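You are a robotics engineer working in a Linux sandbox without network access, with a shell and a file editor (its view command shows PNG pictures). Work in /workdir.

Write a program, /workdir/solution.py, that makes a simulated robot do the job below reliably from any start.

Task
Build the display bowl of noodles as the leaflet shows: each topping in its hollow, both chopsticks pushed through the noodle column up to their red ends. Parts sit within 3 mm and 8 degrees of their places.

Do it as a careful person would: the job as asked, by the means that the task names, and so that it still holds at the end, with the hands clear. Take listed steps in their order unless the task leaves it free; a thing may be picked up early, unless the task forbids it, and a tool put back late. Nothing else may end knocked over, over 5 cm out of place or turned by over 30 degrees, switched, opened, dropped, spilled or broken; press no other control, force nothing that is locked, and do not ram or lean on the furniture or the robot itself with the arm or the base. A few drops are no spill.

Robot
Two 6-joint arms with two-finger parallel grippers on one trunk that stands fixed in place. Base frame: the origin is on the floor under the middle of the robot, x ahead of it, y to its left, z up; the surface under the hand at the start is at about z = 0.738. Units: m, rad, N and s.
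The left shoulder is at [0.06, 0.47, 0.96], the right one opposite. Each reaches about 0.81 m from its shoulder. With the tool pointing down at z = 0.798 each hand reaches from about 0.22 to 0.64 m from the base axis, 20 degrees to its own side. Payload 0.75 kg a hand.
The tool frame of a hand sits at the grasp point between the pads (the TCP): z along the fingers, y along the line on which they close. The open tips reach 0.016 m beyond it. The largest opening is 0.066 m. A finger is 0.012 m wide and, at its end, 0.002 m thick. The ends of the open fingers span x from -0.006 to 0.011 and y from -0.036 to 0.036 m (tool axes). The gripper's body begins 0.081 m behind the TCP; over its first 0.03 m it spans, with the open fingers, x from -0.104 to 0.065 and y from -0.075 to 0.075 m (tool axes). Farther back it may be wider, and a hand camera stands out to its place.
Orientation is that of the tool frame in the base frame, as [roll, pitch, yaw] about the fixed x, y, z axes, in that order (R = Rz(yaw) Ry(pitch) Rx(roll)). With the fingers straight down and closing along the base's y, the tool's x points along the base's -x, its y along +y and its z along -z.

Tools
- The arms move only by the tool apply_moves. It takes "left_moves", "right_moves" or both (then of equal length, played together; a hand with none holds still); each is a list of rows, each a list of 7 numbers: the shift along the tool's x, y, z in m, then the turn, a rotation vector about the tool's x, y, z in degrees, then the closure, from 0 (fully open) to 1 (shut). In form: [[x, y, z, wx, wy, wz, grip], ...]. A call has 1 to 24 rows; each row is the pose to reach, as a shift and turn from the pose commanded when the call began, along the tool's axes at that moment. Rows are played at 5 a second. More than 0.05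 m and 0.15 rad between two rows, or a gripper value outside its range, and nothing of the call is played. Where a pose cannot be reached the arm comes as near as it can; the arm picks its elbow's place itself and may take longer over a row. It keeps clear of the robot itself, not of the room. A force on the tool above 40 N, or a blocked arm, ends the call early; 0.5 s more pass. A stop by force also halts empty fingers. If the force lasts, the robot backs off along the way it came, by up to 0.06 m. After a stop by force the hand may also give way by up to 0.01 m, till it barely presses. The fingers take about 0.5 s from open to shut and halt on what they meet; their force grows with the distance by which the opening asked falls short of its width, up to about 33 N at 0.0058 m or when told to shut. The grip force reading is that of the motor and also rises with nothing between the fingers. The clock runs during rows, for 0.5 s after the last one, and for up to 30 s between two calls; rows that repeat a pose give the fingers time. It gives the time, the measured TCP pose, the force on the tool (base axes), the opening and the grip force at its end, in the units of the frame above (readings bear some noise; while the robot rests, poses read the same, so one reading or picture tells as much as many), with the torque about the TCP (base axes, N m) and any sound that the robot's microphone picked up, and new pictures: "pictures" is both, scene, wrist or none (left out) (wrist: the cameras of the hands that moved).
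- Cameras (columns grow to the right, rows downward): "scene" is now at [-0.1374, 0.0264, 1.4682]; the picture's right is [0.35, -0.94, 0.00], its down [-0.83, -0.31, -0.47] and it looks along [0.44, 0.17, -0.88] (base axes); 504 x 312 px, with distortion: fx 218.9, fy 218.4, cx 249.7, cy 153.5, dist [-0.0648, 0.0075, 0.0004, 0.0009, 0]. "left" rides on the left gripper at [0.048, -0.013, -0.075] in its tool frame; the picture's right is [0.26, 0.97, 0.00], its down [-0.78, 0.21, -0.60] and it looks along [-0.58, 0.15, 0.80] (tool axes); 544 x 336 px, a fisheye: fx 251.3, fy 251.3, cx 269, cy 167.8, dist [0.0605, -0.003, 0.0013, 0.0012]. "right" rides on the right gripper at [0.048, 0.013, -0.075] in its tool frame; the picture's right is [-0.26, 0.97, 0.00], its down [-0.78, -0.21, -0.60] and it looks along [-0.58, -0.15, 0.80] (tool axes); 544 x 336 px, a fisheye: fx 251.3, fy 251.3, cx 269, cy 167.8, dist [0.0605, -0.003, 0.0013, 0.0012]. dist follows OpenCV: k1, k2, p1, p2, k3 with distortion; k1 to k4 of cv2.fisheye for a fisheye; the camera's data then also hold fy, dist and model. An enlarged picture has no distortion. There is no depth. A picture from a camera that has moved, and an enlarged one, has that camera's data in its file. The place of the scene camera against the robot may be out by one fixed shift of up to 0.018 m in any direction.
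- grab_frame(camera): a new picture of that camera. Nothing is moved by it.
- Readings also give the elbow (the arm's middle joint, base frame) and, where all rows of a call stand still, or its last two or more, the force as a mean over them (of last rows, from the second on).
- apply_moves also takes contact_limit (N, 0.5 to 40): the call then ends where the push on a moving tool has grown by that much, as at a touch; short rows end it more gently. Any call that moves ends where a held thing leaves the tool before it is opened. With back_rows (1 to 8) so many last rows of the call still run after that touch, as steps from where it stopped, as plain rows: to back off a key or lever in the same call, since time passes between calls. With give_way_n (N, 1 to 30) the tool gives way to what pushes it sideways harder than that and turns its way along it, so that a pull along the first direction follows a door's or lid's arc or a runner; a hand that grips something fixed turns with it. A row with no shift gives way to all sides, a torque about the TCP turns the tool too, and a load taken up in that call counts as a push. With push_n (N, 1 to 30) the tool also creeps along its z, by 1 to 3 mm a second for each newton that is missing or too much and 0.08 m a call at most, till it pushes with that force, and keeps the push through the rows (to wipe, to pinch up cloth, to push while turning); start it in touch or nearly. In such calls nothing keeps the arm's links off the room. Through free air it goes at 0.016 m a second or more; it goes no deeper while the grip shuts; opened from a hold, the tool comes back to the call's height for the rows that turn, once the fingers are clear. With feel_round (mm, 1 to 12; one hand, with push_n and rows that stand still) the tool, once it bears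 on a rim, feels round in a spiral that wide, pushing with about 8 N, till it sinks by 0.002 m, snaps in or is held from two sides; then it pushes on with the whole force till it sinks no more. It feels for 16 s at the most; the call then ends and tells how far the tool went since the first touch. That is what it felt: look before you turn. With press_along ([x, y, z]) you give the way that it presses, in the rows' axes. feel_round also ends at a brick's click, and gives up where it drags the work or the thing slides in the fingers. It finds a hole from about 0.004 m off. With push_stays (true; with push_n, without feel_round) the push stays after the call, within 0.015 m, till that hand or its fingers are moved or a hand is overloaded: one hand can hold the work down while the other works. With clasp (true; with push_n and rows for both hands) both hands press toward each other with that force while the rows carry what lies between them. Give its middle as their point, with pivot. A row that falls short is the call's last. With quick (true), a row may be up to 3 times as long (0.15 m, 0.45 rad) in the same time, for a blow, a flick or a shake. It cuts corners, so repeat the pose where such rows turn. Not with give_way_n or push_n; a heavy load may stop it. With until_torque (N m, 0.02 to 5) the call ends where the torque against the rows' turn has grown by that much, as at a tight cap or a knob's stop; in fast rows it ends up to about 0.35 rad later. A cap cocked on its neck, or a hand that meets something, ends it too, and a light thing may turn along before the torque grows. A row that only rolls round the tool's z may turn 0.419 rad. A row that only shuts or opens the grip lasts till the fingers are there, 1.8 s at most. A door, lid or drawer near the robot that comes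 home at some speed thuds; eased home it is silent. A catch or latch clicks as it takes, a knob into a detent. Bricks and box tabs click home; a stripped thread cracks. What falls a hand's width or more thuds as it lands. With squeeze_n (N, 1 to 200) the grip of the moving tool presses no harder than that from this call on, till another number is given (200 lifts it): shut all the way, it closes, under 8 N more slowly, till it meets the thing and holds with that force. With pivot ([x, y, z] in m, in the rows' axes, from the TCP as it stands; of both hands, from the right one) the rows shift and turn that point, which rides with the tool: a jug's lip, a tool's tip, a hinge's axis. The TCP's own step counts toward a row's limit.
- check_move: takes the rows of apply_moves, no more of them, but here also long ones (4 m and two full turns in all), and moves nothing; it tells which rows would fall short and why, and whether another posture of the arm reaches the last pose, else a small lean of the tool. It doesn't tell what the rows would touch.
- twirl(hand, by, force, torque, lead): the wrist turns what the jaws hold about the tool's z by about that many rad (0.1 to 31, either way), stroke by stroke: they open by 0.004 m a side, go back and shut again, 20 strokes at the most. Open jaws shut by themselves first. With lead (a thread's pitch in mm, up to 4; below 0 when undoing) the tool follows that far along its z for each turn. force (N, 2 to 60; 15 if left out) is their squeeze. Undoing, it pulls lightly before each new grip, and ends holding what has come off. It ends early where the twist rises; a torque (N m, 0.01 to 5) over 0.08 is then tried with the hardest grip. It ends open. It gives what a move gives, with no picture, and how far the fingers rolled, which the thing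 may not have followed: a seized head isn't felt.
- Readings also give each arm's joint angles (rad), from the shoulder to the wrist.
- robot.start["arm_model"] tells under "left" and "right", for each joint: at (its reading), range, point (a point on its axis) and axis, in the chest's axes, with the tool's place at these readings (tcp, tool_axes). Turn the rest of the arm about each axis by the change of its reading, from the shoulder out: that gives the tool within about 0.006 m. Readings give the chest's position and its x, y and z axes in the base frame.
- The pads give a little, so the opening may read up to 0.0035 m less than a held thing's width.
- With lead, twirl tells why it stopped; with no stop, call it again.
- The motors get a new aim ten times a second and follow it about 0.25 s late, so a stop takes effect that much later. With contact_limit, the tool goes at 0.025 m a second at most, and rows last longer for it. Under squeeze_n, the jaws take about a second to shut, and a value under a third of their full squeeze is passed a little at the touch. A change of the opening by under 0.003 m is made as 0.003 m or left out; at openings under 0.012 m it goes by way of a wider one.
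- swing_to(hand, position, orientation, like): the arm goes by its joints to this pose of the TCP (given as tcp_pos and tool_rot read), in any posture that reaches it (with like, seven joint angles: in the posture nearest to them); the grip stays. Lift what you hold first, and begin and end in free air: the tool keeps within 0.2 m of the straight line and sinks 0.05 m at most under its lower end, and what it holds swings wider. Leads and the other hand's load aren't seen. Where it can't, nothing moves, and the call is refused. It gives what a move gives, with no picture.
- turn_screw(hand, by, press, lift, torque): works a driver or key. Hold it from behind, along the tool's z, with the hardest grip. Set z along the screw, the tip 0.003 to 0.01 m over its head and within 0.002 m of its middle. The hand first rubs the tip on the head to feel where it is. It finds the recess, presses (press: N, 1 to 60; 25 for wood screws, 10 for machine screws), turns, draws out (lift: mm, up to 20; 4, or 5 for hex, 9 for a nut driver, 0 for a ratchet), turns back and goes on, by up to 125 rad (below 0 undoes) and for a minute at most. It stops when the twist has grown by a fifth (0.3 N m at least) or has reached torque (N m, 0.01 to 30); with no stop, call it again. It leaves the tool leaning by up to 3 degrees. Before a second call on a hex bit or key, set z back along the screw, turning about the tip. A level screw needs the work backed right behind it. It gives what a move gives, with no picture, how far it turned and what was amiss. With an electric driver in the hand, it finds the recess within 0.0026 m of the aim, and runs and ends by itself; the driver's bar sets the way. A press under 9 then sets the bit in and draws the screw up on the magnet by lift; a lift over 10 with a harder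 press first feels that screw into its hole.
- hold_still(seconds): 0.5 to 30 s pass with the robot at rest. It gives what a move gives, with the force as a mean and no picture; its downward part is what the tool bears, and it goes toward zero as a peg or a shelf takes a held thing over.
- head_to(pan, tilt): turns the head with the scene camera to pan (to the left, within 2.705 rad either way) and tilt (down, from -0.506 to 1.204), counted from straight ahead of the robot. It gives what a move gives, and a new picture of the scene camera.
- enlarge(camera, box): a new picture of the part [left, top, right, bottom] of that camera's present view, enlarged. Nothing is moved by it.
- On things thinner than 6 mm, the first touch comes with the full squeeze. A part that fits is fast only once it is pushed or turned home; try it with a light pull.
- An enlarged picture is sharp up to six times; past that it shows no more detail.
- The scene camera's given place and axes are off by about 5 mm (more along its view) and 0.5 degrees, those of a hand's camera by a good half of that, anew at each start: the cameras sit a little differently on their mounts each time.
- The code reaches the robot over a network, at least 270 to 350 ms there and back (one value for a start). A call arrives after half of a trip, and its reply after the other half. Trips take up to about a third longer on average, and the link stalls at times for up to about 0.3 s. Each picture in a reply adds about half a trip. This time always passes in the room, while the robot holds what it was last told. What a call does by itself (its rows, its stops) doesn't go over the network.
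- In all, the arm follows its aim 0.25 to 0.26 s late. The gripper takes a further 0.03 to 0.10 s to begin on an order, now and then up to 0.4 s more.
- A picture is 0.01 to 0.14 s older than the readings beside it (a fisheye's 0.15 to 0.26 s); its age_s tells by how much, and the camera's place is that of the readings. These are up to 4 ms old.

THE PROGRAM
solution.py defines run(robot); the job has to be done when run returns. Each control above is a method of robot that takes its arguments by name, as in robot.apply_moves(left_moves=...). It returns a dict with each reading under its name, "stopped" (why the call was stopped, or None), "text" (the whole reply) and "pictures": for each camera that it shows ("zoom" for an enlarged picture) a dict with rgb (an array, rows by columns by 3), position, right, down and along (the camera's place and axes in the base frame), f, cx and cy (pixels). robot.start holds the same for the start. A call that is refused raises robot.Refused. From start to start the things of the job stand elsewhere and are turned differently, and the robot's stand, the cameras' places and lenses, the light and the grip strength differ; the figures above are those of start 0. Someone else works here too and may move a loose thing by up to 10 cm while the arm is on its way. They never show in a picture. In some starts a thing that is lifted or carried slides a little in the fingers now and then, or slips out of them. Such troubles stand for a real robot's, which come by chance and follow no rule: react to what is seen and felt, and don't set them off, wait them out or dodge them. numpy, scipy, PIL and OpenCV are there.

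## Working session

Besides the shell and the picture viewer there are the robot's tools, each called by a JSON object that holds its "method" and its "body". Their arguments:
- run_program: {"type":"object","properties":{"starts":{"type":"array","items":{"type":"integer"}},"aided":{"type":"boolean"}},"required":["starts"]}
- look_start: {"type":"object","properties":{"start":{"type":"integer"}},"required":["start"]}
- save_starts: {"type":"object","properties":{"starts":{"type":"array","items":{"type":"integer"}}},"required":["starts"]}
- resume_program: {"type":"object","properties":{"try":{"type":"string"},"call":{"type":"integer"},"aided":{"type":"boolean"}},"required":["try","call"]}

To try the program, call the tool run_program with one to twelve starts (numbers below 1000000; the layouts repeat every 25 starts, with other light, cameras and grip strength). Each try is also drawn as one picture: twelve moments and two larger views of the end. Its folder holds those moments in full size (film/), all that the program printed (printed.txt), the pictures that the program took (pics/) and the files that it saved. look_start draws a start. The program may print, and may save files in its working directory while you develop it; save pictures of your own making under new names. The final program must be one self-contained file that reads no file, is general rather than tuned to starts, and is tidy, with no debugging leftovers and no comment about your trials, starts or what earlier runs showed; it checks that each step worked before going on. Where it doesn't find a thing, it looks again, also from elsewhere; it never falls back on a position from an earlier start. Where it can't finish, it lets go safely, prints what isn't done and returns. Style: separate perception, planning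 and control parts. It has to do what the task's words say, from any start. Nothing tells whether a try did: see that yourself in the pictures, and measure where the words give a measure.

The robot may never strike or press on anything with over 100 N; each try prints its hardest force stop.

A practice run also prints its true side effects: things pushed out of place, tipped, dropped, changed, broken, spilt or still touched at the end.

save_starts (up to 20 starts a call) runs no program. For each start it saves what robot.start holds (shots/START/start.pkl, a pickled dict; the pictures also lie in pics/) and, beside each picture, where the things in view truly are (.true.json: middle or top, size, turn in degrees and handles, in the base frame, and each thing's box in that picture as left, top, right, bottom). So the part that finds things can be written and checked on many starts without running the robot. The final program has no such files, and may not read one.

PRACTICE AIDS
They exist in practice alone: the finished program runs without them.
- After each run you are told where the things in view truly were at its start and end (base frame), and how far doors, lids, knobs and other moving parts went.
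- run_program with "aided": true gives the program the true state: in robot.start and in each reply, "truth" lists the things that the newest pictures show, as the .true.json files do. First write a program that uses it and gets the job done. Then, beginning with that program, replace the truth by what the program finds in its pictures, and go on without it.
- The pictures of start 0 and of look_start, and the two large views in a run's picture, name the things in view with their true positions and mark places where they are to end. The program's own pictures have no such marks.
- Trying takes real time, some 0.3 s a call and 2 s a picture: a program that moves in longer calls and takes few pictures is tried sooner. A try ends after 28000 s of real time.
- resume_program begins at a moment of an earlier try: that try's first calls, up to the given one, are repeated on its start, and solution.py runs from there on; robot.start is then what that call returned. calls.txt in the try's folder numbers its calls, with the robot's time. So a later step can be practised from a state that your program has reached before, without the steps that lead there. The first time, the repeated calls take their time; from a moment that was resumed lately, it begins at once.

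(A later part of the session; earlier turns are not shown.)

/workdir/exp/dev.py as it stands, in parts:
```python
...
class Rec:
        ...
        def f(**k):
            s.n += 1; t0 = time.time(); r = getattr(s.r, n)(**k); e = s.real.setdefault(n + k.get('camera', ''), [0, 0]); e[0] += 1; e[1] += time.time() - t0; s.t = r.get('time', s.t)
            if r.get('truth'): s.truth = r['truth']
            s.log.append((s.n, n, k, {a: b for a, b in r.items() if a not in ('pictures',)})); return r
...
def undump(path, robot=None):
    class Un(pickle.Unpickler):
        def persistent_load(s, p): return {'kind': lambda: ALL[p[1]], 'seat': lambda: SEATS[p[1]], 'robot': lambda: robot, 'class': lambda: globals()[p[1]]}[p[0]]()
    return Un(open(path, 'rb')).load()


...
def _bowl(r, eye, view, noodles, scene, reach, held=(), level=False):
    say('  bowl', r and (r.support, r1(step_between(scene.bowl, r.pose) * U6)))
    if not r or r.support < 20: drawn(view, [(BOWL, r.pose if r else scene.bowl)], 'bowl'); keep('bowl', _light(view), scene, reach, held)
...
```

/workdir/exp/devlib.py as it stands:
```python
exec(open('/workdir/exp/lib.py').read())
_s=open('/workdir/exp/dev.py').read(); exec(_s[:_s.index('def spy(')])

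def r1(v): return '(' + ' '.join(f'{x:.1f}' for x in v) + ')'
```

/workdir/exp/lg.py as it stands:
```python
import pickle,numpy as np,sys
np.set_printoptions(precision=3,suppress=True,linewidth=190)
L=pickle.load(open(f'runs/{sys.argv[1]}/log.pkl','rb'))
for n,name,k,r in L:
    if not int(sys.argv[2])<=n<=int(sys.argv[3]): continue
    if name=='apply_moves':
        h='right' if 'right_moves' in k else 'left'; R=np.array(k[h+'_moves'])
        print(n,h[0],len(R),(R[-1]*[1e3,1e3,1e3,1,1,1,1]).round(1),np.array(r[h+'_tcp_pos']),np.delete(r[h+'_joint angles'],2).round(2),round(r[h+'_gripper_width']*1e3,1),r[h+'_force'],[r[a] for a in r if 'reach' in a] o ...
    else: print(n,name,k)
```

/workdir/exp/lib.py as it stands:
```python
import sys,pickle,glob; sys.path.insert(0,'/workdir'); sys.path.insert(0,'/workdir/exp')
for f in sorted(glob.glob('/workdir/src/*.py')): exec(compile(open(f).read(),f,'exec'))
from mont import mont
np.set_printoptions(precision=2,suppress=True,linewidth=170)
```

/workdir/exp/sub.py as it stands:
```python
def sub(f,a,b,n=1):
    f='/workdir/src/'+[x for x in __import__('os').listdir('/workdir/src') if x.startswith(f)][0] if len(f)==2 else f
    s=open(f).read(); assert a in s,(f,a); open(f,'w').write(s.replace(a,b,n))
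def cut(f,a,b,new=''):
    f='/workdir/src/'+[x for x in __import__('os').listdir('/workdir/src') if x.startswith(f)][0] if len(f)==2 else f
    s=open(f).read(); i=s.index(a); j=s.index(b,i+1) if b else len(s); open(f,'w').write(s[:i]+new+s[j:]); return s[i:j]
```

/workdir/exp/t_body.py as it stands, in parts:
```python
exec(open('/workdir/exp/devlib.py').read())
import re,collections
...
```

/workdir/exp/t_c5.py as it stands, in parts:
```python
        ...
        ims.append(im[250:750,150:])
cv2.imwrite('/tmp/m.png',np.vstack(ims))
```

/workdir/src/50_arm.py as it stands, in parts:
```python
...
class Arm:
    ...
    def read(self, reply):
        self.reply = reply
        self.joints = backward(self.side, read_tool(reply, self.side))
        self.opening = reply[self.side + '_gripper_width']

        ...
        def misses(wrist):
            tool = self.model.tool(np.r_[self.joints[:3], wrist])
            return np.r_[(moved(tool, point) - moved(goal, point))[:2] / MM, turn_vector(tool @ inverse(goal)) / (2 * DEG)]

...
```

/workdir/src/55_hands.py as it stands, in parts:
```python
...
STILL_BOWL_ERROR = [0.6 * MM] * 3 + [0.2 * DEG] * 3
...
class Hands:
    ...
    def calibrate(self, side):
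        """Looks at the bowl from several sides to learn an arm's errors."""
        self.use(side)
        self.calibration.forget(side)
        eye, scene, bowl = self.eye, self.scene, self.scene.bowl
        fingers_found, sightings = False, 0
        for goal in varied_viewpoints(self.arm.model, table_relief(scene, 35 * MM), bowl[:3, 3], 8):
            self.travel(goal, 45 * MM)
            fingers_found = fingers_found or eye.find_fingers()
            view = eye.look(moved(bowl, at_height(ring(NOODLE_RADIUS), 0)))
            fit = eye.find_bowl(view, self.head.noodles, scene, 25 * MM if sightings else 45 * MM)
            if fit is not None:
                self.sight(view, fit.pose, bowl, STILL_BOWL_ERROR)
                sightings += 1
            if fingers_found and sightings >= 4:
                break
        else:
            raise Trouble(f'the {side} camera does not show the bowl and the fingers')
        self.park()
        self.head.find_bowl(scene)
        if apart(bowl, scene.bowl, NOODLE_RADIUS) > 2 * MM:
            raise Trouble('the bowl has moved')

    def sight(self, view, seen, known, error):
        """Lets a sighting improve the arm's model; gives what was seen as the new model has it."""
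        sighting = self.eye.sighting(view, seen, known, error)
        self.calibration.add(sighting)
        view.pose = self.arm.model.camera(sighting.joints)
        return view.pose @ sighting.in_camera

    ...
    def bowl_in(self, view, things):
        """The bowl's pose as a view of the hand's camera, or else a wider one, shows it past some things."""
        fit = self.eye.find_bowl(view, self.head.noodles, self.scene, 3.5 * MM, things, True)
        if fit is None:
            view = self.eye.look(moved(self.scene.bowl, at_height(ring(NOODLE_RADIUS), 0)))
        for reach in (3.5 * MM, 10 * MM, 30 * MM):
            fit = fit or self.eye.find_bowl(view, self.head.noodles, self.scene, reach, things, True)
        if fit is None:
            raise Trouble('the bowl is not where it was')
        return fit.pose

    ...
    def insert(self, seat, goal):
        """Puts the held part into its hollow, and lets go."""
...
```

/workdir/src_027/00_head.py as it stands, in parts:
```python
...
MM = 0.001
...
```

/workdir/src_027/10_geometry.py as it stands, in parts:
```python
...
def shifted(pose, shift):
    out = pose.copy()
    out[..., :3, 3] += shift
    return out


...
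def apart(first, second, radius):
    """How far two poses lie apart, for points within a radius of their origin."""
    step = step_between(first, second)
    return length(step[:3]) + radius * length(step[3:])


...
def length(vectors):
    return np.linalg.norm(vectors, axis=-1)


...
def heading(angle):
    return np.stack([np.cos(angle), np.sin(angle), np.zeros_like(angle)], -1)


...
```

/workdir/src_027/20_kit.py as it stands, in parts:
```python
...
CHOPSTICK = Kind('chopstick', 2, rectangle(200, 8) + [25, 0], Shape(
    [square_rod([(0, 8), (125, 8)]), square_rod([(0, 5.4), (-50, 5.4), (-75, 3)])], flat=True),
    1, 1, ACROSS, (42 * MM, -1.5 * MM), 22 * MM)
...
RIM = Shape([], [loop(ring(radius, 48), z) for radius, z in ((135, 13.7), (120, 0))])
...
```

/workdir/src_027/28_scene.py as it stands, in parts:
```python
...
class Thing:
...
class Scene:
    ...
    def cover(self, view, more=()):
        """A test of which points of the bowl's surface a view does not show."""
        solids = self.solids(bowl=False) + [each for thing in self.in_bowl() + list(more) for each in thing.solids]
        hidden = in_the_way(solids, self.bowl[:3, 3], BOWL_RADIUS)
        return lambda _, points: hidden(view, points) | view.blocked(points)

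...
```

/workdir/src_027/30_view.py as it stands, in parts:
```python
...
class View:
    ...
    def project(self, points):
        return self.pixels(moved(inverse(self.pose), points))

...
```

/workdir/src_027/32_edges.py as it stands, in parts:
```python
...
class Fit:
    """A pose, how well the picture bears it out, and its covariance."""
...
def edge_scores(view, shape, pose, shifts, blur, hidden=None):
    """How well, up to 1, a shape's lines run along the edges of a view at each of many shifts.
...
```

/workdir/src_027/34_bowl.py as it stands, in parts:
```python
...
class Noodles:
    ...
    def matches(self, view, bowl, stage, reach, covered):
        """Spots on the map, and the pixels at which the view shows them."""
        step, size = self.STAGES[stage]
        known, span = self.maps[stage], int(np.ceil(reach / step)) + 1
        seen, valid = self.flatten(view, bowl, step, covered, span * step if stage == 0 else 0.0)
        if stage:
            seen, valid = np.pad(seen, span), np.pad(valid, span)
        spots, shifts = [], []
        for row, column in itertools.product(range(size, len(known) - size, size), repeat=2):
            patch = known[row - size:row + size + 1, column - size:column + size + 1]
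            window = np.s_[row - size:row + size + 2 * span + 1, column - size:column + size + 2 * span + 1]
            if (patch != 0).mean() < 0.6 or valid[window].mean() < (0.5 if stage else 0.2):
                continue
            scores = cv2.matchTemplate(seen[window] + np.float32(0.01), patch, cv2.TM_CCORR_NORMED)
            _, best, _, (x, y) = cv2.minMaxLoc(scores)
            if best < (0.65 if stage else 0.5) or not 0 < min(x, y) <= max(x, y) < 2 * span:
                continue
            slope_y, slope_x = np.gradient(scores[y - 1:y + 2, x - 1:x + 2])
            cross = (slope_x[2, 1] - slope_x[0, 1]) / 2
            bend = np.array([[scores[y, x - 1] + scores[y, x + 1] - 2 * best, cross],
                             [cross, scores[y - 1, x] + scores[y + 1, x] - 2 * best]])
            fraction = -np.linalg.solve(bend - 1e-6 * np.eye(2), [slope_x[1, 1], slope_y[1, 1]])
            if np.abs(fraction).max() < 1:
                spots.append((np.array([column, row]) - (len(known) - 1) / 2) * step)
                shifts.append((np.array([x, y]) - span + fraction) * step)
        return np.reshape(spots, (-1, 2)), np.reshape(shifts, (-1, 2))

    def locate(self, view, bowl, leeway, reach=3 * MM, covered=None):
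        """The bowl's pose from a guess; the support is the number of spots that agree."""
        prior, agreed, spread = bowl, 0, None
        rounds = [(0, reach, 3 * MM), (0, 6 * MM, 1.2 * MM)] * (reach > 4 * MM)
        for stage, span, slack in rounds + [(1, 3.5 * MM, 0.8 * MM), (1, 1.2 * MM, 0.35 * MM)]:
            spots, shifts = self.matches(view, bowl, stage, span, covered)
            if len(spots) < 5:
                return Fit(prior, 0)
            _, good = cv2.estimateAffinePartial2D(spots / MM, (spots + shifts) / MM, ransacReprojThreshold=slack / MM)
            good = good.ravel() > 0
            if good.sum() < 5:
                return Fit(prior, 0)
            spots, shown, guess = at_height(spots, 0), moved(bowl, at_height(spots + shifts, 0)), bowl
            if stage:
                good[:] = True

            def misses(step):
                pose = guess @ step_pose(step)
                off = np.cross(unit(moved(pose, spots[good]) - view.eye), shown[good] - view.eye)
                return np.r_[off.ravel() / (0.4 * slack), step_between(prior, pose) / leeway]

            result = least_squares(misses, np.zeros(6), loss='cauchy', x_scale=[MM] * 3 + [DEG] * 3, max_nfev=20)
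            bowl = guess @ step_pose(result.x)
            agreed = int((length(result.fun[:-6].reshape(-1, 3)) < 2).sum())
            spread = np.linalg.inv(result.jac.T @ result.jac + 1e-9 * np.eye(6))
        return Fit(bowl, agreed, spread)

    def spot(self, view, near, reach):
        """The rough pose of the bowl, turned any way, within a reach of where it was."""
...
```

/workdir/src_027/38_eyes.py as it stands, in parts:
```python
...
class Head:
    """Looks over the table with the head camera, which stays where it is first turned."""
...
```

```bash
cd /workdir && sed -n 1,41p runs/028_start16/trace.txt | cut -c1-110; cat src/27_calibration.py; python3 exp/lg.py 028_start16 84 90 | cut -c1-190
```

```text
[17]   missing [] 977
[20]   fingers True [ 41.15  -9.79 -72.13]
[21]   bowl (609, '(15.1 -2.0 -3.4 0.3 -2.2 1.2)')
[24]   bowl None
[26]   bowl None
[28]   bowl None
[31]   bowl None
[33]   bowl None
[35]   bowl None
[37]   bowl None
Looking again: the left camera does not show the bowl and the fingers.
[43]   head bowl [438.58 -40.79] -92.3
[51]   missing [] 1074
[54]   fingers True [ 41.18  -9.97 -72.  ]
[55]   bowl (595, '(16.0 -3.8 -4.0 -0.0 -2.2 1.3)')
[59]   bowl (592, '(18.8 -2.7 -0.1 0.6 -2.2 1.7)')
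[62]   bowl (589, '(19.7 2.6 -2.4 0.6 -1.3 1.7)')
[64]   bowl (600, '(22.6 -5.4 -3.5 0.6 -2.3 0.6)')
[68]   head bowl [438.58 -40.79] -92.3
[71]   fingers True [ 45.19   8.21 -73.62]
[72]   bowl (574, '(13.8 -4.1 -4.9 -0.5 1.0 -1.1)')
[76]   bowl (617, '(11.6 -4.4 -3.5 -0.6 1.2 -1.5)')
[78]   bowl (579, '(5.8 -3.6 -4.4 -0.4 1.4 -0.9)')
[80]   bowl (640, '(12.4 4.3 -3.1 -0.3 1.1 -2.0)')
[83]   head bowl [438.58 -40.79] -92.3
[83] MOVE egg half right (290.9 87.4) [] t=182.9
[87]   standing egg half 0.89 (12.2 7.8 -4.2 -0.2 -0.4 -0.8)
[90]   CUT right hand out of reach, approached as far as the arm can
Looking again: right hand out of reach, approached as far as the arm can.
[95]   head bowl [438.57 -40.79] -92.3
[103]   missing [] 1078
[103] MOVE egg half left (286.0 73.8) [] t=210.1
[106]   standing egg half 0.85 (-0.6 7.9 -2.8 0.5 0.1 3.8)
[112]   picked egg half w 48.6 cost 8.2 pitch -0 bank 0 None
[115]   held 0.89 (-0.0 -0.0 -0.6 1.6 -0.0 -0.4) sd (0.1 0.1 0.2 0.5 0.4 0.4)
[117]   let go (-428.2 -66.9 -73.6) [1.8, -0.2, 3.6]
[120] MOVE egg half left (362.8 175.6) [] t=247.9
[123]   standing egg half 0.89 (13.6 14.0 -4.2 0.9 -0.1 2.4)
[127]   picked egg half w 35.3 cost 5.1 pitch -0 bank 0 None
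[130]   held 0.84 (0.5 0.4 -1.4 1.8 0.0 -0.3) sd (0.1 0.1 0.2 0.4 0.3 0.4)
[134]   let go (-534.3 -24.9 -72.6) [2.2, 1.1, 3.6]


@dataclass
class Sighting:
    """A thing's pose as a hand's camera saw it, and its pose as the head saw it."""
    side: str
    joints: np.ndarray
    in_camera: np.ndarray
    pose: np.ndarray
    error: np.ndarray


class ArmModel:
    """Where a hand truly is at given joint readings.

    The errors are those of the readings, of the sag under the arm's weight, and of the
    hand's seat on the wrist.
    """
    LEEWAY = np.r_[np.full(3, 1.5 * DEG), np.full(3, 3 * DEG), np.full(6, 0.03), np.full(3, 3 * MM), np.full(3, 0.6 * DEG)]

    def __init__(self, side, mount):
        self.side, self.mount = side, mount
        self.adjust(np.eye(4), np.zeros(len(self.LEEWAY)))

    def adjust(self, base, errors):
        self.base, self.offsets, self.sag, self.seat = base, errors[:6], errors[6:12], step_pose(errors[12:])

    def tool(self, joints):
        true = joints + self.offsets + self.sag * weight_levers(self.side, joints)
        return self.base @ forward(self.side, true) @ self.seat

    def camera(self, joints):
        return self.tool(joints) @ self.mount

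    def joints(self, tool):
        joints = backward(self.side, inverse(self.base) @ tool @ inverse(self.seat)) - self.offsets
        return wrap(joints - self.sag * weight_levers(self.side, joints))


class Calibration:
    """Fits the models of both arms, and their place under the head, to all sightings so far."""
    LEEWAY = np.r_[np.full(3, 12 * MM), np.full(3, 0.6 * DEG), ArmModel.LEEWAY, ArmModel.LEEWAY]

    def __init__(self, models, head):
        self.models, self.head = models, pose_of(head)
        self.sightings = []
        self.values = np.zeros(len(self.LEEWAY))

    def apply(self, values):
        errors = values * self.LEEWAY
        base = self.head @ step_pose(errors[:6]) @ inverse(self.head)
        for side, part in zip(SIDES, np.split(errors[6:], 2)):
            self.models[side].adjust(base, part)

    def misses(self, values):
        self.apply(values)
        misses = [values]
        for side in SIDES:
            own = [(each.joints, each.in_camera, each.pose, each.error) for each in self.sightings if each.side == side]
            if own:
                joints, in_camera, pose, error = map(np.array, zip(*own))
                off = inverse(pose) @ self.models[side].camera(joints) @ in_camera
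                misses.append((np.c_[off[:, :3, 3], turn_vector(off)] / error).ravel())
        return np.concatenate(misses)

    def forget(self, side):
        self.sightings = [each for each in self.sightings if each.side != side]
        self.add()

    def add(self, *sightings):
        self.sightings += sightings
        self.values = least_squares(self.misses, self.values, loss='soft_l1', f_scale=2.0, max_nfev=25).x
        self.apply(self.values)
84 r 2 [0.  0.  0.  0.  0.  0.  0.3] [ 0.254 -0.549  1.051] [-0.38 -0.49  2.07 -0.01  1.57 -0.39] 45.1 [6.0, -3.3, 2.6]  
85 r 18 [-223.8  274.7  114.2   12.9   -6.6 -115.6    0.3] [ 0.468 -0.279  0.931] [ 0.49  0.27  1.66 -0.14  1.06 -1.48] 45.1 [-8.0, -3.8, -0.4]  
86 r 18 [-419.2   18.2   66.2   17.     0.5  -99.     0.3] [0.289 0.086 0.816] [ 1.24  0.85  1.1  -0.25  0.91 -2.44] 45.1 [0.0, 1.1, 3.7]  
87 enlarge {'camera': 'right', 'box': [189, 31, 369, 211]}
88 r 4 [-9.4  5.  -4.2  0.8 11.1  1.2  0.3] [0.285 0.074 0.804] [ 1.28  0.76  1.38 -0.52  0.62 -2.13] 45.1 [5.9, 15.8, -2.1]  
89 r 1 [-3.1  1.5 -0.6 -0.4 -1.1 -0.8  0.3] [0.283 0.072 0.803] [ 1.28  0.76  1.38 -0.51  0.63 -2.15] 45.1 [3.7, 10.8, -5.3]  
90 r 4 [-17.6   1.6  28.3  -0.8  -0.4  -0.4   0.3] [0.283 0.072 0.803] [ 1.28  0.76  1.38 -0.52  0.63 -2.14] 45.1 [3.4, 8.1, 5.9] ["row 1 (row 1: the arm would meet the robot's body; short b
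```

```bash
cd /workdir && python3 - <<'E'
import sys; sys.path.insert(0,'exp')
from sub import *
sub('27','''        self.values = least_squares(self.misses, self.values, loss='soft_l1', f_scale=2.0, max_nfev=25).x
''','''        start = self.values
        self.values = start + least_squares(lambda step: self.misses(start + step), np.zeros_like(start),
                                            loss='soft_l1', f_scale=2.0, max_nfev=25).x
''')
E
ls runs/028_start2/pics | sed -n 1,60p | tr '\n' ' '; ls runs/028_start2/*.pkl | tr '\n' ' ' | cut -c1-600; grep -n -E "^ *(44|45) " runs/028_start2/calls.txt | cut -c1-200; cat runs/028_start2/pics/$(ls runs/028_start2/pics | grep json | sed -n 8p)
```

```text
000_left.json 000_left.png 000_right.json 000_right.png 000_scene.json 000_scene.png 003_scene.json 003_scene.png 005_scene.json 005_scene.png 006_zoom.json 006_zoom.png 007_zoom.json 007_zoom.png 009_scene.json 009_scene.png 010_zoom.json 010_zoom.png 011_zoom.json 011_zoom.png 012_zoom.json 012_zoom.png 013_zoom.json 013_zoom.png 014_zoom.json 014_zoom.png 015_zoom.json 015_zoom.png 016_zoom.json 016_zoom.png 020_zoom.json 020_zoom.png 021_zoom.json 021_zoom.png 025_zoom.json 025_zoom.png 028_zoom.json 028_zoom.png 032_zoom.json 032_zoom.png 036_zoom.json 036_zoom.png 041_zoom.json 041_zoom.png 045_zoom.json 045_zoom.png 049_zoom.json 049_zoom.png 054_scene.json 054_scene.png 055_zoom.json 055_zoom.png 056_zoom.json 056_zoom.png 057_zoom.json 057_zoom.png 058_zoom.json 058_zoom.png 059_zoom.json 059_zoom.png runs/028_start2/d0016_chart.pkl runs/028_start2/d0025_bowl.pkl runs/028_start2/d0028_bowl.pkl runs/028_start2/d0031_bowl.pkl runs/028_start2/d0034_bowl.pkl runs/028_start2/d0037_bowl.pkl runs/028_start2/d0040_bowl.pkl runs/028_start2/d0052_chart.pkl runs/028_start2/d0056_bowl.pkl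 runs/028_start2/d0060_bowl.pkl runs/028_start2/d0063_bowl.pkl runs/028_start2/d0066_bowl.pkl runs/028_start2/d0069_bowl.pkl runs/028_start2/d0072_bowl.pkl runs/028_start2/d0075_bowl.pkl runs/028_start2/d0078_bowl.pkl runs/028_start2/d0090_chart.pkl runs/028_start2/d0094_bowl.pkl runs/028_start2/d0098_bowl.pkl runs/028
44:44 110.3 s grab_frame
45:45 110.8 s enlarge
{"position": [-0.1146, 0.0, 1.4877], "right": [0.0005, -1.0, 0.0], "down": [-0.751, -0.0004, -0.6603], "along": [0.6603, 0.0003, -0.751], "f": 219.9, "cx": 249.7, "cy": 153.5, "fy": 219.4, "dist": [-0.0648, 0.0075, 0.0004, 0.0009, 0], "model": "radial", "age_s": 0.036}
```

```bash
cd /workdir && nproc && cat > exp/t_b2.py <<'E'
exec(open('exp/devlib.py').read())
import multiprocessing as mp
def job(f):
    kind,new,off,last,bv,mos,views,scene,noodles,models,sk=undump(f)
    rng=np.random.default_rng(1); out=[]
    fit=noodles.locate(bv,scene.bowl,Head.BOWL_LEEWAY,8*MM,scene.cover(bv))
    rim=lambda p: edge_scores(bv,RIM,p,np.zeros((1,3)),1.0*MM)[0]
    out.append(('T',fit.support,round(rim(fit.pose),2)))
    for k in range(6):
        near=shifted(scene.bowl,heading(rng.uniform(0,7))*rng.uniform(.07,.1))
        g=noodles.spot(bv,near,50*MM).pose
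        ft=noodles.locate(bv,g,Head.BOWL_LEEWAY,8*MM,replace(scene,bowl=g).cover(bv))
        if ft.support>=10 and apart(ft.pose,scene.bowl,.1)>.005: out.append((ft.support,round(rim(ft.pose),2)))
    return f[5:],out
fs=sorted(glob.glob('runs/028_*/d*_fell.pkl')); print(len(fs))
with mp.Pool(4) as p:
    for r in p.map(job,fs[::4]): print(r[0],*[' '.join(map(str,x))+' |' for x in r[1]])
E
python3 exp/t_b2.py
```

```text
2
86
028_start10/d0184_fell.pkl T 726 0.52 |
028_start10/d0352_fell.pkl T 690 0.53 |
028_start10/d0543_fell.pkl T 638 0.53 |
028_start11/d0280_fell.pkl T 583 0.53 |
028_start11/d0483_fell.pkl T 513 0.53 |
028_start13/d0317_fell.pkl T 704 0.52 |
028_start13/d0631_fell.pkl T 582 0.51 |
028_start14/d0154_fell.pkl T 695 0.52 |
028_start14/d0409_fell.pkl T 569 0.51 |
028_start15/d0319_fell.pkl T 670 0.53 |
028_start15/d0504_fell.pkl T 626 0.52 |
028_start17/d0155_fell.pkl T 733 0.52 |
028_start17/d0348_fell.pkl T 679 0.53 |
028_start17/d0525_fell.pkl T 626 0.49 |
028_start18/d0495_fell.pkl T 576 0.53 |
028_start18/d0607_fell.pkl T 577 0.52 |
028_start5/d0416_fell.pkl T 617 0.53 |
028_start5/d0535_fell.pkl T 597 0.48 |
028_start7/d0463_fell.pkl T 601 0.55 |
028_start7/d0590_fell.pkl T 580 0.52 |
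028_start9/d0434_fell.pkl T 570 0.53 |
028_start9/d0544_fell.pkl T 573 0.53 |
```

```bash
cd /workdir && python3 - <<'E'
import sys; sys.path.insert(0,'exp')
from sub import *
sub('34','''"""Spots on the map, and the pixels at which the view shows them."""''','''"""The spots of the map that a view shows, their shifts in it, and how many were looked for."""''')
sub('34','''        spots, shifts = [], []
''','''        spots, shifts, sought = [], [], 0
''')
sub('34','''            scores = cv2.matchTemplate(seen[window]''','''            sought += 1
            scores = cv2.matchTemplate(seen[window]''')
sub('34','''np.reshape(shifts, (-1, 2))
''','''np.reshape(shifts, (-1, 2)), sought
''')
sub('34','''            spots, shifts = self.matches''','''            spots, shifts, sought = self.matches''')
sub('34','''        return Fit(bowl, agreed, spread)''','''        self.ratio = agreed / sought
        return Fit(bowl, agreed, spread)''')
E
cat > exp/t_b3.py <<'E'
exec(open('exp/devlib.py').read())
for s in (0,1,2,3,4,6,7,8,9,12,19):
    n,job,_=undump(sorted(glob.glob(f'runs/027_start{s}/snap*.pkl'))[0]); nd=job.hands.head.noodles; out=[]
    for f in sorted(glob.glob(f'runs/027_start{s}/d*_column.pkl'))[::12]:
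        v,sc,part=undump(f); ft=nd.locate(v,sc.bowl,Head.BOWL_LEEWAY,15*MM,sc.cover(v,[Thing(CHOPSTICK,part)] if part is not None else [])); out.append(f'c{ft.support}/{nd.ratio:.2f}')
    for f in sorted(glob.glob(f'runs/027_start{s}/d*_bowl.pkl'))[:4]:
        v,sc,reach,held=undump(f); nd.ratio=0; ft=nd.locate(v,sc.bowl,np.r_[reach,reach,.001,.005,.005,.03],reach,sc.cover(v,held)); out.append(f'b{ft.support}/{nd.ratio:.2f}')
    print(s,*out)
n,job,_=undump(sorted(glob.glob(f'runs/028_start2/snap*.pkl'))[0]); nd=job.hands.head.noodles
v,sc,reach,held=undump('runs/028_start2/d0063_bowl.pkl'); ft=nd.locate(v,sc.bowl,np.r_[[reach]*3,[.08]*3],reach,sc.cover(v,held)); print(ft.support,nd.ratio)
E
python3 exp/t_b3.py
```

```text
0 c262/0.87 c243/0.90
1 c251/0.85 c220/0.88
2 c239/0.85 c209/0.87
3 c245/0.86 c221/0.87
4 c255/0.91 c234/0.93
6 c231/0.88 c214/0.89
7 c264/0.89 c235/0.91
8 c246/0.90 c230/0.92
9 c260/0.86 c231/0.88 c223/0.88
12 c271/0.90 c237/0.91
19 c274/0.90 c224/0.91 c230/0.93
16 0.02576489533011272
```

```bash
cd /workdir && python3 - <<'E'
import sys; sys.path.insert(0,'exp')
from sub import *
sub('34','''        self.ratio = agreed / sought
        return Fit(bowl, agreed, spread)''','''        return Fit(bowl, agreed, spread) if agreed > 0.3 * sought else Fit(prior, 0)''')
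sub('55','''            if fit is not None:
                self.sight(view, fit.pose, bowl, STILL_BOWL_ERROR)
                sightings += 1
            if fingers_found and sightings >= 4:
                break
''','''            if fit is None:
                continue
            self.sight(view, fit.pose, bowl, STILL_BOWL_ERROR)
            sightings += 1
            if fingers_found and sightings >= 4 and length((fit.pose - bowl)[:3, 3]) < 5 * MM:
                break
''')
E
cat > exp/t_d0.py <<'E'
exec(open('exp/devlib.py').read())
fs=sorted(glob.glob('runs/028_*/d*_fell.pkl')); import collections
rows=collections.defaultdict(list); ims=[]
for i,f in enumerate(fs):
    kind,new,off,last,bv,mos,views,scene,noodles,models,sk=undump(f)
    if not new: rows[kind.name].append(f'{i}:?'); continue
    d=new[0]; c=np.array(d['centre'])+off
    rows[kind.name].append(f"{i}:t{d['tilt']} z{(c[2]-scene.table)*1e3:.0f} r{length((c-scene.bowl[:3,3])[:2])*1e3:.0f}")
    if views and (d['tilt']>3 or c[2]>scene.table+.05):
        im=cv2.resize(views[0].rgb[...,::-1],(190,190)).copy(); cv2.putText(im,str(i),(3,16),0,.6,(255,0,255),2); ims.append(im)
for k,v in rows.items(): print(k,', '.join(v))
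while len(ims)%9: ims.append(ims[0]*0)
cv2.imwrite('/tmp/m.png',np.vstack([np.hstack(ims[k:k+9]) for k in range(0,len(ims),9)]))
E
python3 exp/t_d0.py
```

```text
fish cake 0:t0 z7 r318, 19:t0 z7 r344, 27:t0 z80 r37, 44:t180 z7 r451, 45:t0 z7 r510, 54:t0 z8 r200, 70:t90 z15 r291, 77:t0 z79 r70
egg half 1:t0 z8 r234, 2:t0 z8 r425, 11:t0 z9 r350, 35:t0 z8 r375, 47:t0 z8 r314, 62:t0 z9 r190, 71:?
pork slice 3:t0 z7 r388, 4:t0 z7 r326, 12:t18 z86 r52, 21:t0 z7 r227, 29:t18 z87 r99, 36:t0 z7 r236, 37:t0 z7 r337, 48:t0 z7 r430, 55:t0 z8 r174, 63:t0 z8 r408
butter cube 5:t0 z7 r195, 13:t180 z7 r463, 31:t90 z8 r368, 39:t0 z7 r396, 56:t90 z8 r238, 65:t180 z8 r362, 72:t0 z7 r227, 80:t0 z73 r88
seaweed sheet 6:t90 z1 r252, 7:t90 z1 r278, 14:t90 z1 r173, 15:t107 z11 r259, 22:t90 z1 r183, 23:t90 z1 r237, 32:t90 z2 r266, 40:t90 z1 r144, 50:t90 z1 r233, 57:t90 z2 r173, 58:t71 z12 r188, 66:t102 z11 r166, 73:t90 z38 r349, 81:t4 z37 r224, 82:t3 z37 r285
noodle column 8:?, 16:?, 24:?, 33:?, 41:?, 51:?, 67:?, 74:?, 83:?
chopstick 9:?, 10:?, 17:?, 18:?, 25:?, 26:?, 34:?, 42:?, 43:?, 52:?, 53:?, 59:?, 60:?, 68:?, 69:?, 75:?, 76:?, 84:?, 85:?
bamboo shoot 20:t90 z7 r381, 28:t0 z8 r506, 46:t0 z8 r559, 61:t90 z7 r96
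mushroom 30:t0 z10 r306, 49:t129 z17 r288, 64:t180 z77 r88
sweetcorn 38:t0 z7 r321, 78:t54 z20 r469
spring onion 79:t0 z79 r72
```

View /tmp/m.png

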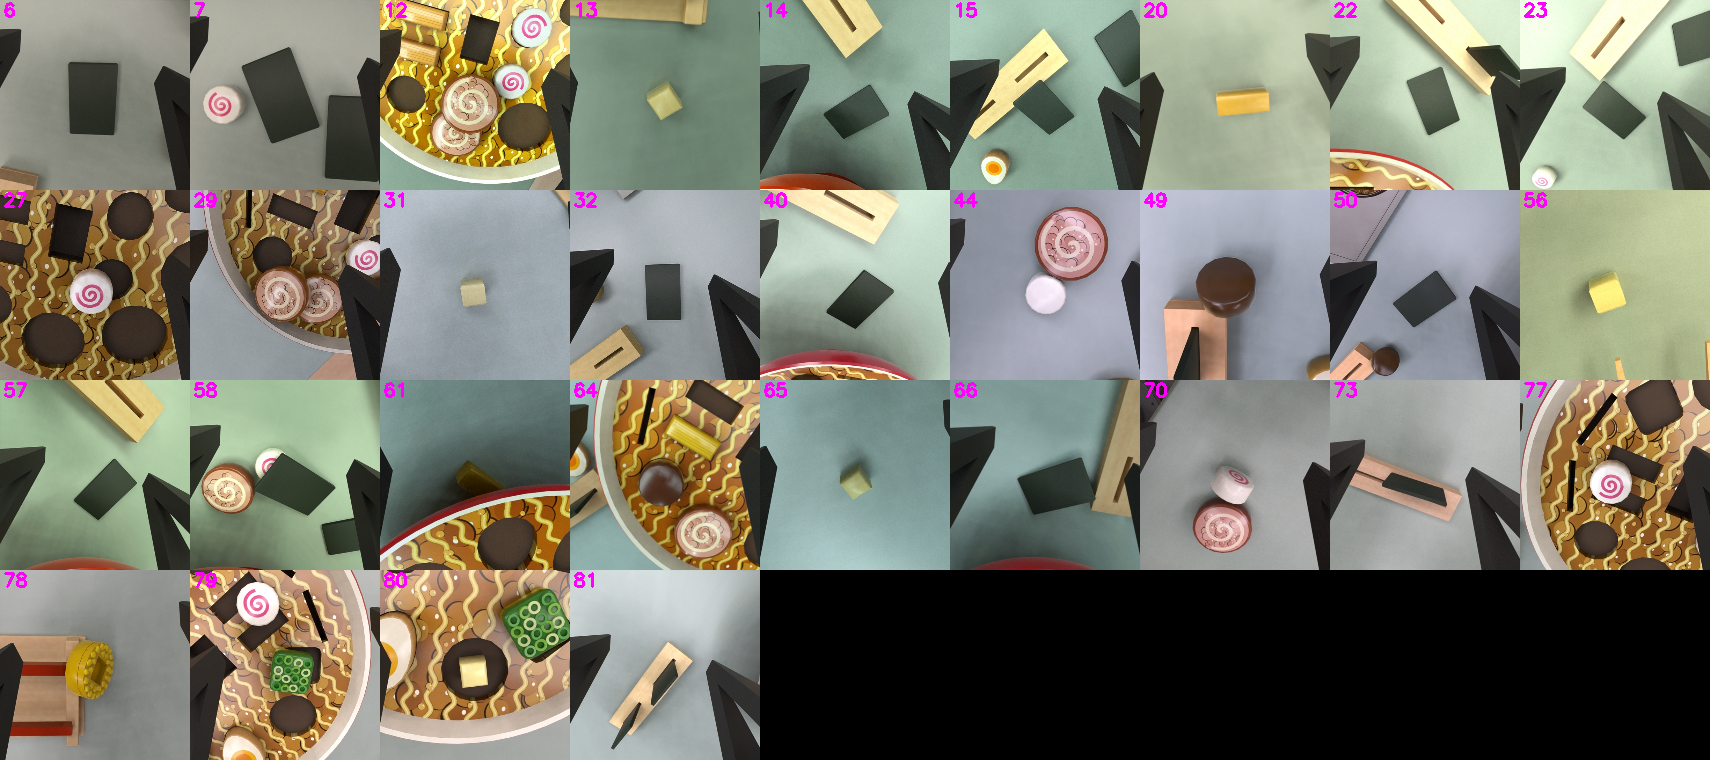

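```bash
cd /workdir && cat > exp/t_d1.py <<'E'
exec(open('exp/devlib.py').read())
fs=sorted(glob.glob('runs/028_*/d*_fell.pkl')); ims=[]
for i in (10,18,26,34,43,53,60,69,76,85):
    kind,new,off,last,bv,mos,views,scene,noodles,models,sk=undump(fs[i])
    p=mos.project(np.array([.42,-.2,scene.table])).astype(int); im=np.pad(mos.rgb,((400,400),(600,600),(0,0)))[p[1]+400-250:p[1]+400+230,p[0]+600-420:p[0]+600+380,::-1]
    im=cv2.resize(im.clip(0,255).astype(np.uint8),(400,240)).copy(); cv2.putText(im,str(i),(3,16),0,.6,(255,0,255),2); ims.append(im)
while len(ims)%4: ims.append(ims[0]*0)
cv2.imwrite('/tmp/m.png',np.vstack([np.hstack(ims[k:k+4]) for k in range(0,len(ims),4)]))
E
python3 exp/t_d1.py
```

```text
(no output)
```

View /tmp/m.png

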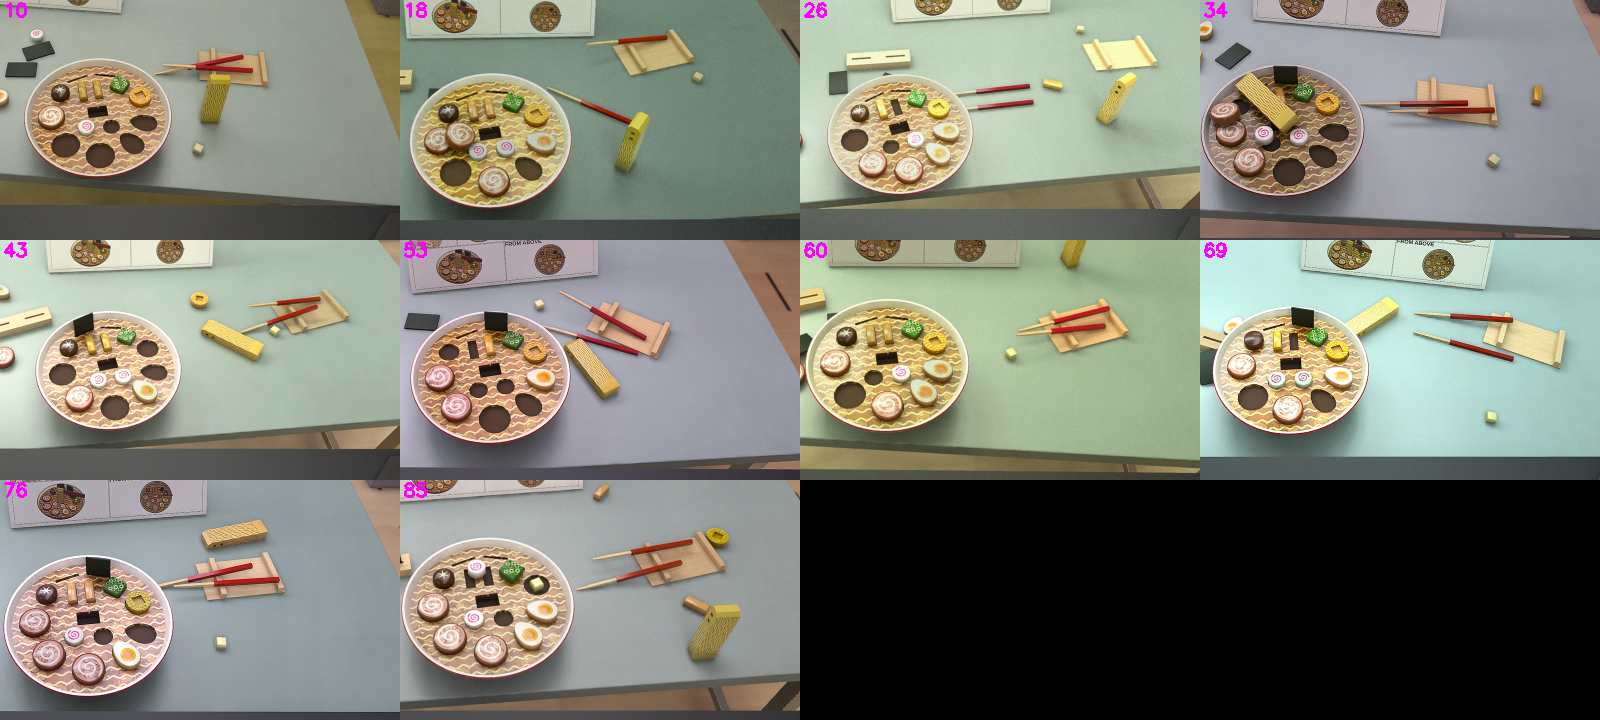

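```bash
cd /workdir
sed -n 1,40p src/34_bowl.py; cat exp/lint.py
```

```text
# ======================================================================================
# Perception: the bowl
# ======================================================================================

def flat_grid(half, step):
    """Points of a square grid in the plane z = 0; rows run along y and columns along x."""
    run = np.arange(-round(half / step), round(half / step) + 1) * step
    return np.stack([*np.meshgrid(run, run), np.zeros((len(run), len(run)))], -1)


def flat_picture(view, pose, half, step):
    """A view laid flat on the plane z = 0 of a pose, and where it shows that plane."""
    pixels = view.project(moved(pose, flat_grid(half, step)))
    blur = 0.45 * step / view.pixel_size(pose[:3, 3])
    return view.colours(pixels, round(blur, 1) if blur > 0.6 else 0), view.framed(pixels)


def hollows_picture(half, step):
    """Where the bowl has hollows, on the grid of flat_picture."""
    picture = np.zeros(flat_grid(half, step).shape[:2], np.uint8)
    for each in HOLLOWS:
        corners = (each.outline * MM / step + round(half / step)) * 16
        cv2.fillConvexPoly(picture, np.round(corners).astype(np.int32), 255, cv2.LINE_AA, 4)
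    return picture / np.float32(255)


def match_turned(picture, pattern, step, yaws):
    """The best score, and the pose in a flat picture, of a pattern tried at many yaws."""
    middle = (len(pattern) - 1) / 2
    found = []
    for yaw in yaws:
        turned = cv2.warpAffine(pattern, cv2.getRotationMatrix2D((middle, middle), -yaw / DEG, 1), pattern.shape)
        _, score, _, corner = cv2.minMaxLoc(cv2.matchTemplate(picture, turned, cv2.TM_CCORR_NORMED))
        found.append((score, flat_pose(*(np.array(corner) + middle - (len(picture) - 1) / 2) * step, 0, yaw)))
    return max(found, key=lambda pair: pair[0])


def fine_detail(image, valid, low, high):
    """An image without its grain and its shading, with even contrast; zero where not valid."""
    weight = valid.astype(np.float32)
import ast,builtins,symtable,re,sys
src=open('/workdir/solution.py').read(); g={}; exec(src,g)
def walk(t):
    for s in t.get_symbols():
        if t.get_name()!='top' and s.is_global() and s.is_referenced() and s.get_name() not in g and not hasattr(builtins,s.get_name()): print('undefined',t.get_name(),s.get_name())
        if len(sys.argv)>1 and t.get_type()=='function' and s.is_local() and not s.is_referenced() and s.get_name() not in ('_','self','.0') and not any(s.get_name() in c.get_identifiers() for c in t.get_children()): print('unused local',t.get_name(),s.get_name())
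    for c in t.get_children(): walk(c)
walk(symtable.symtable(src,'s','exec'))
if len(sys.argv)>1:
    for n in set(re.findall(r'(?:def|class) (\w+)',src))|set(re.findall(r'^ *([A-Z_]+) =',src,re.M))|set(re.findall(r'self\.(\w+) =',src)):
        if len(re.findall(r'\b'+n+r'\b',src))<2 and n not in ('run',): print('unused',n)
    print('long lines',[i+1 for i,l in enumerate(src.split('\n')) if len(l)>125])
```

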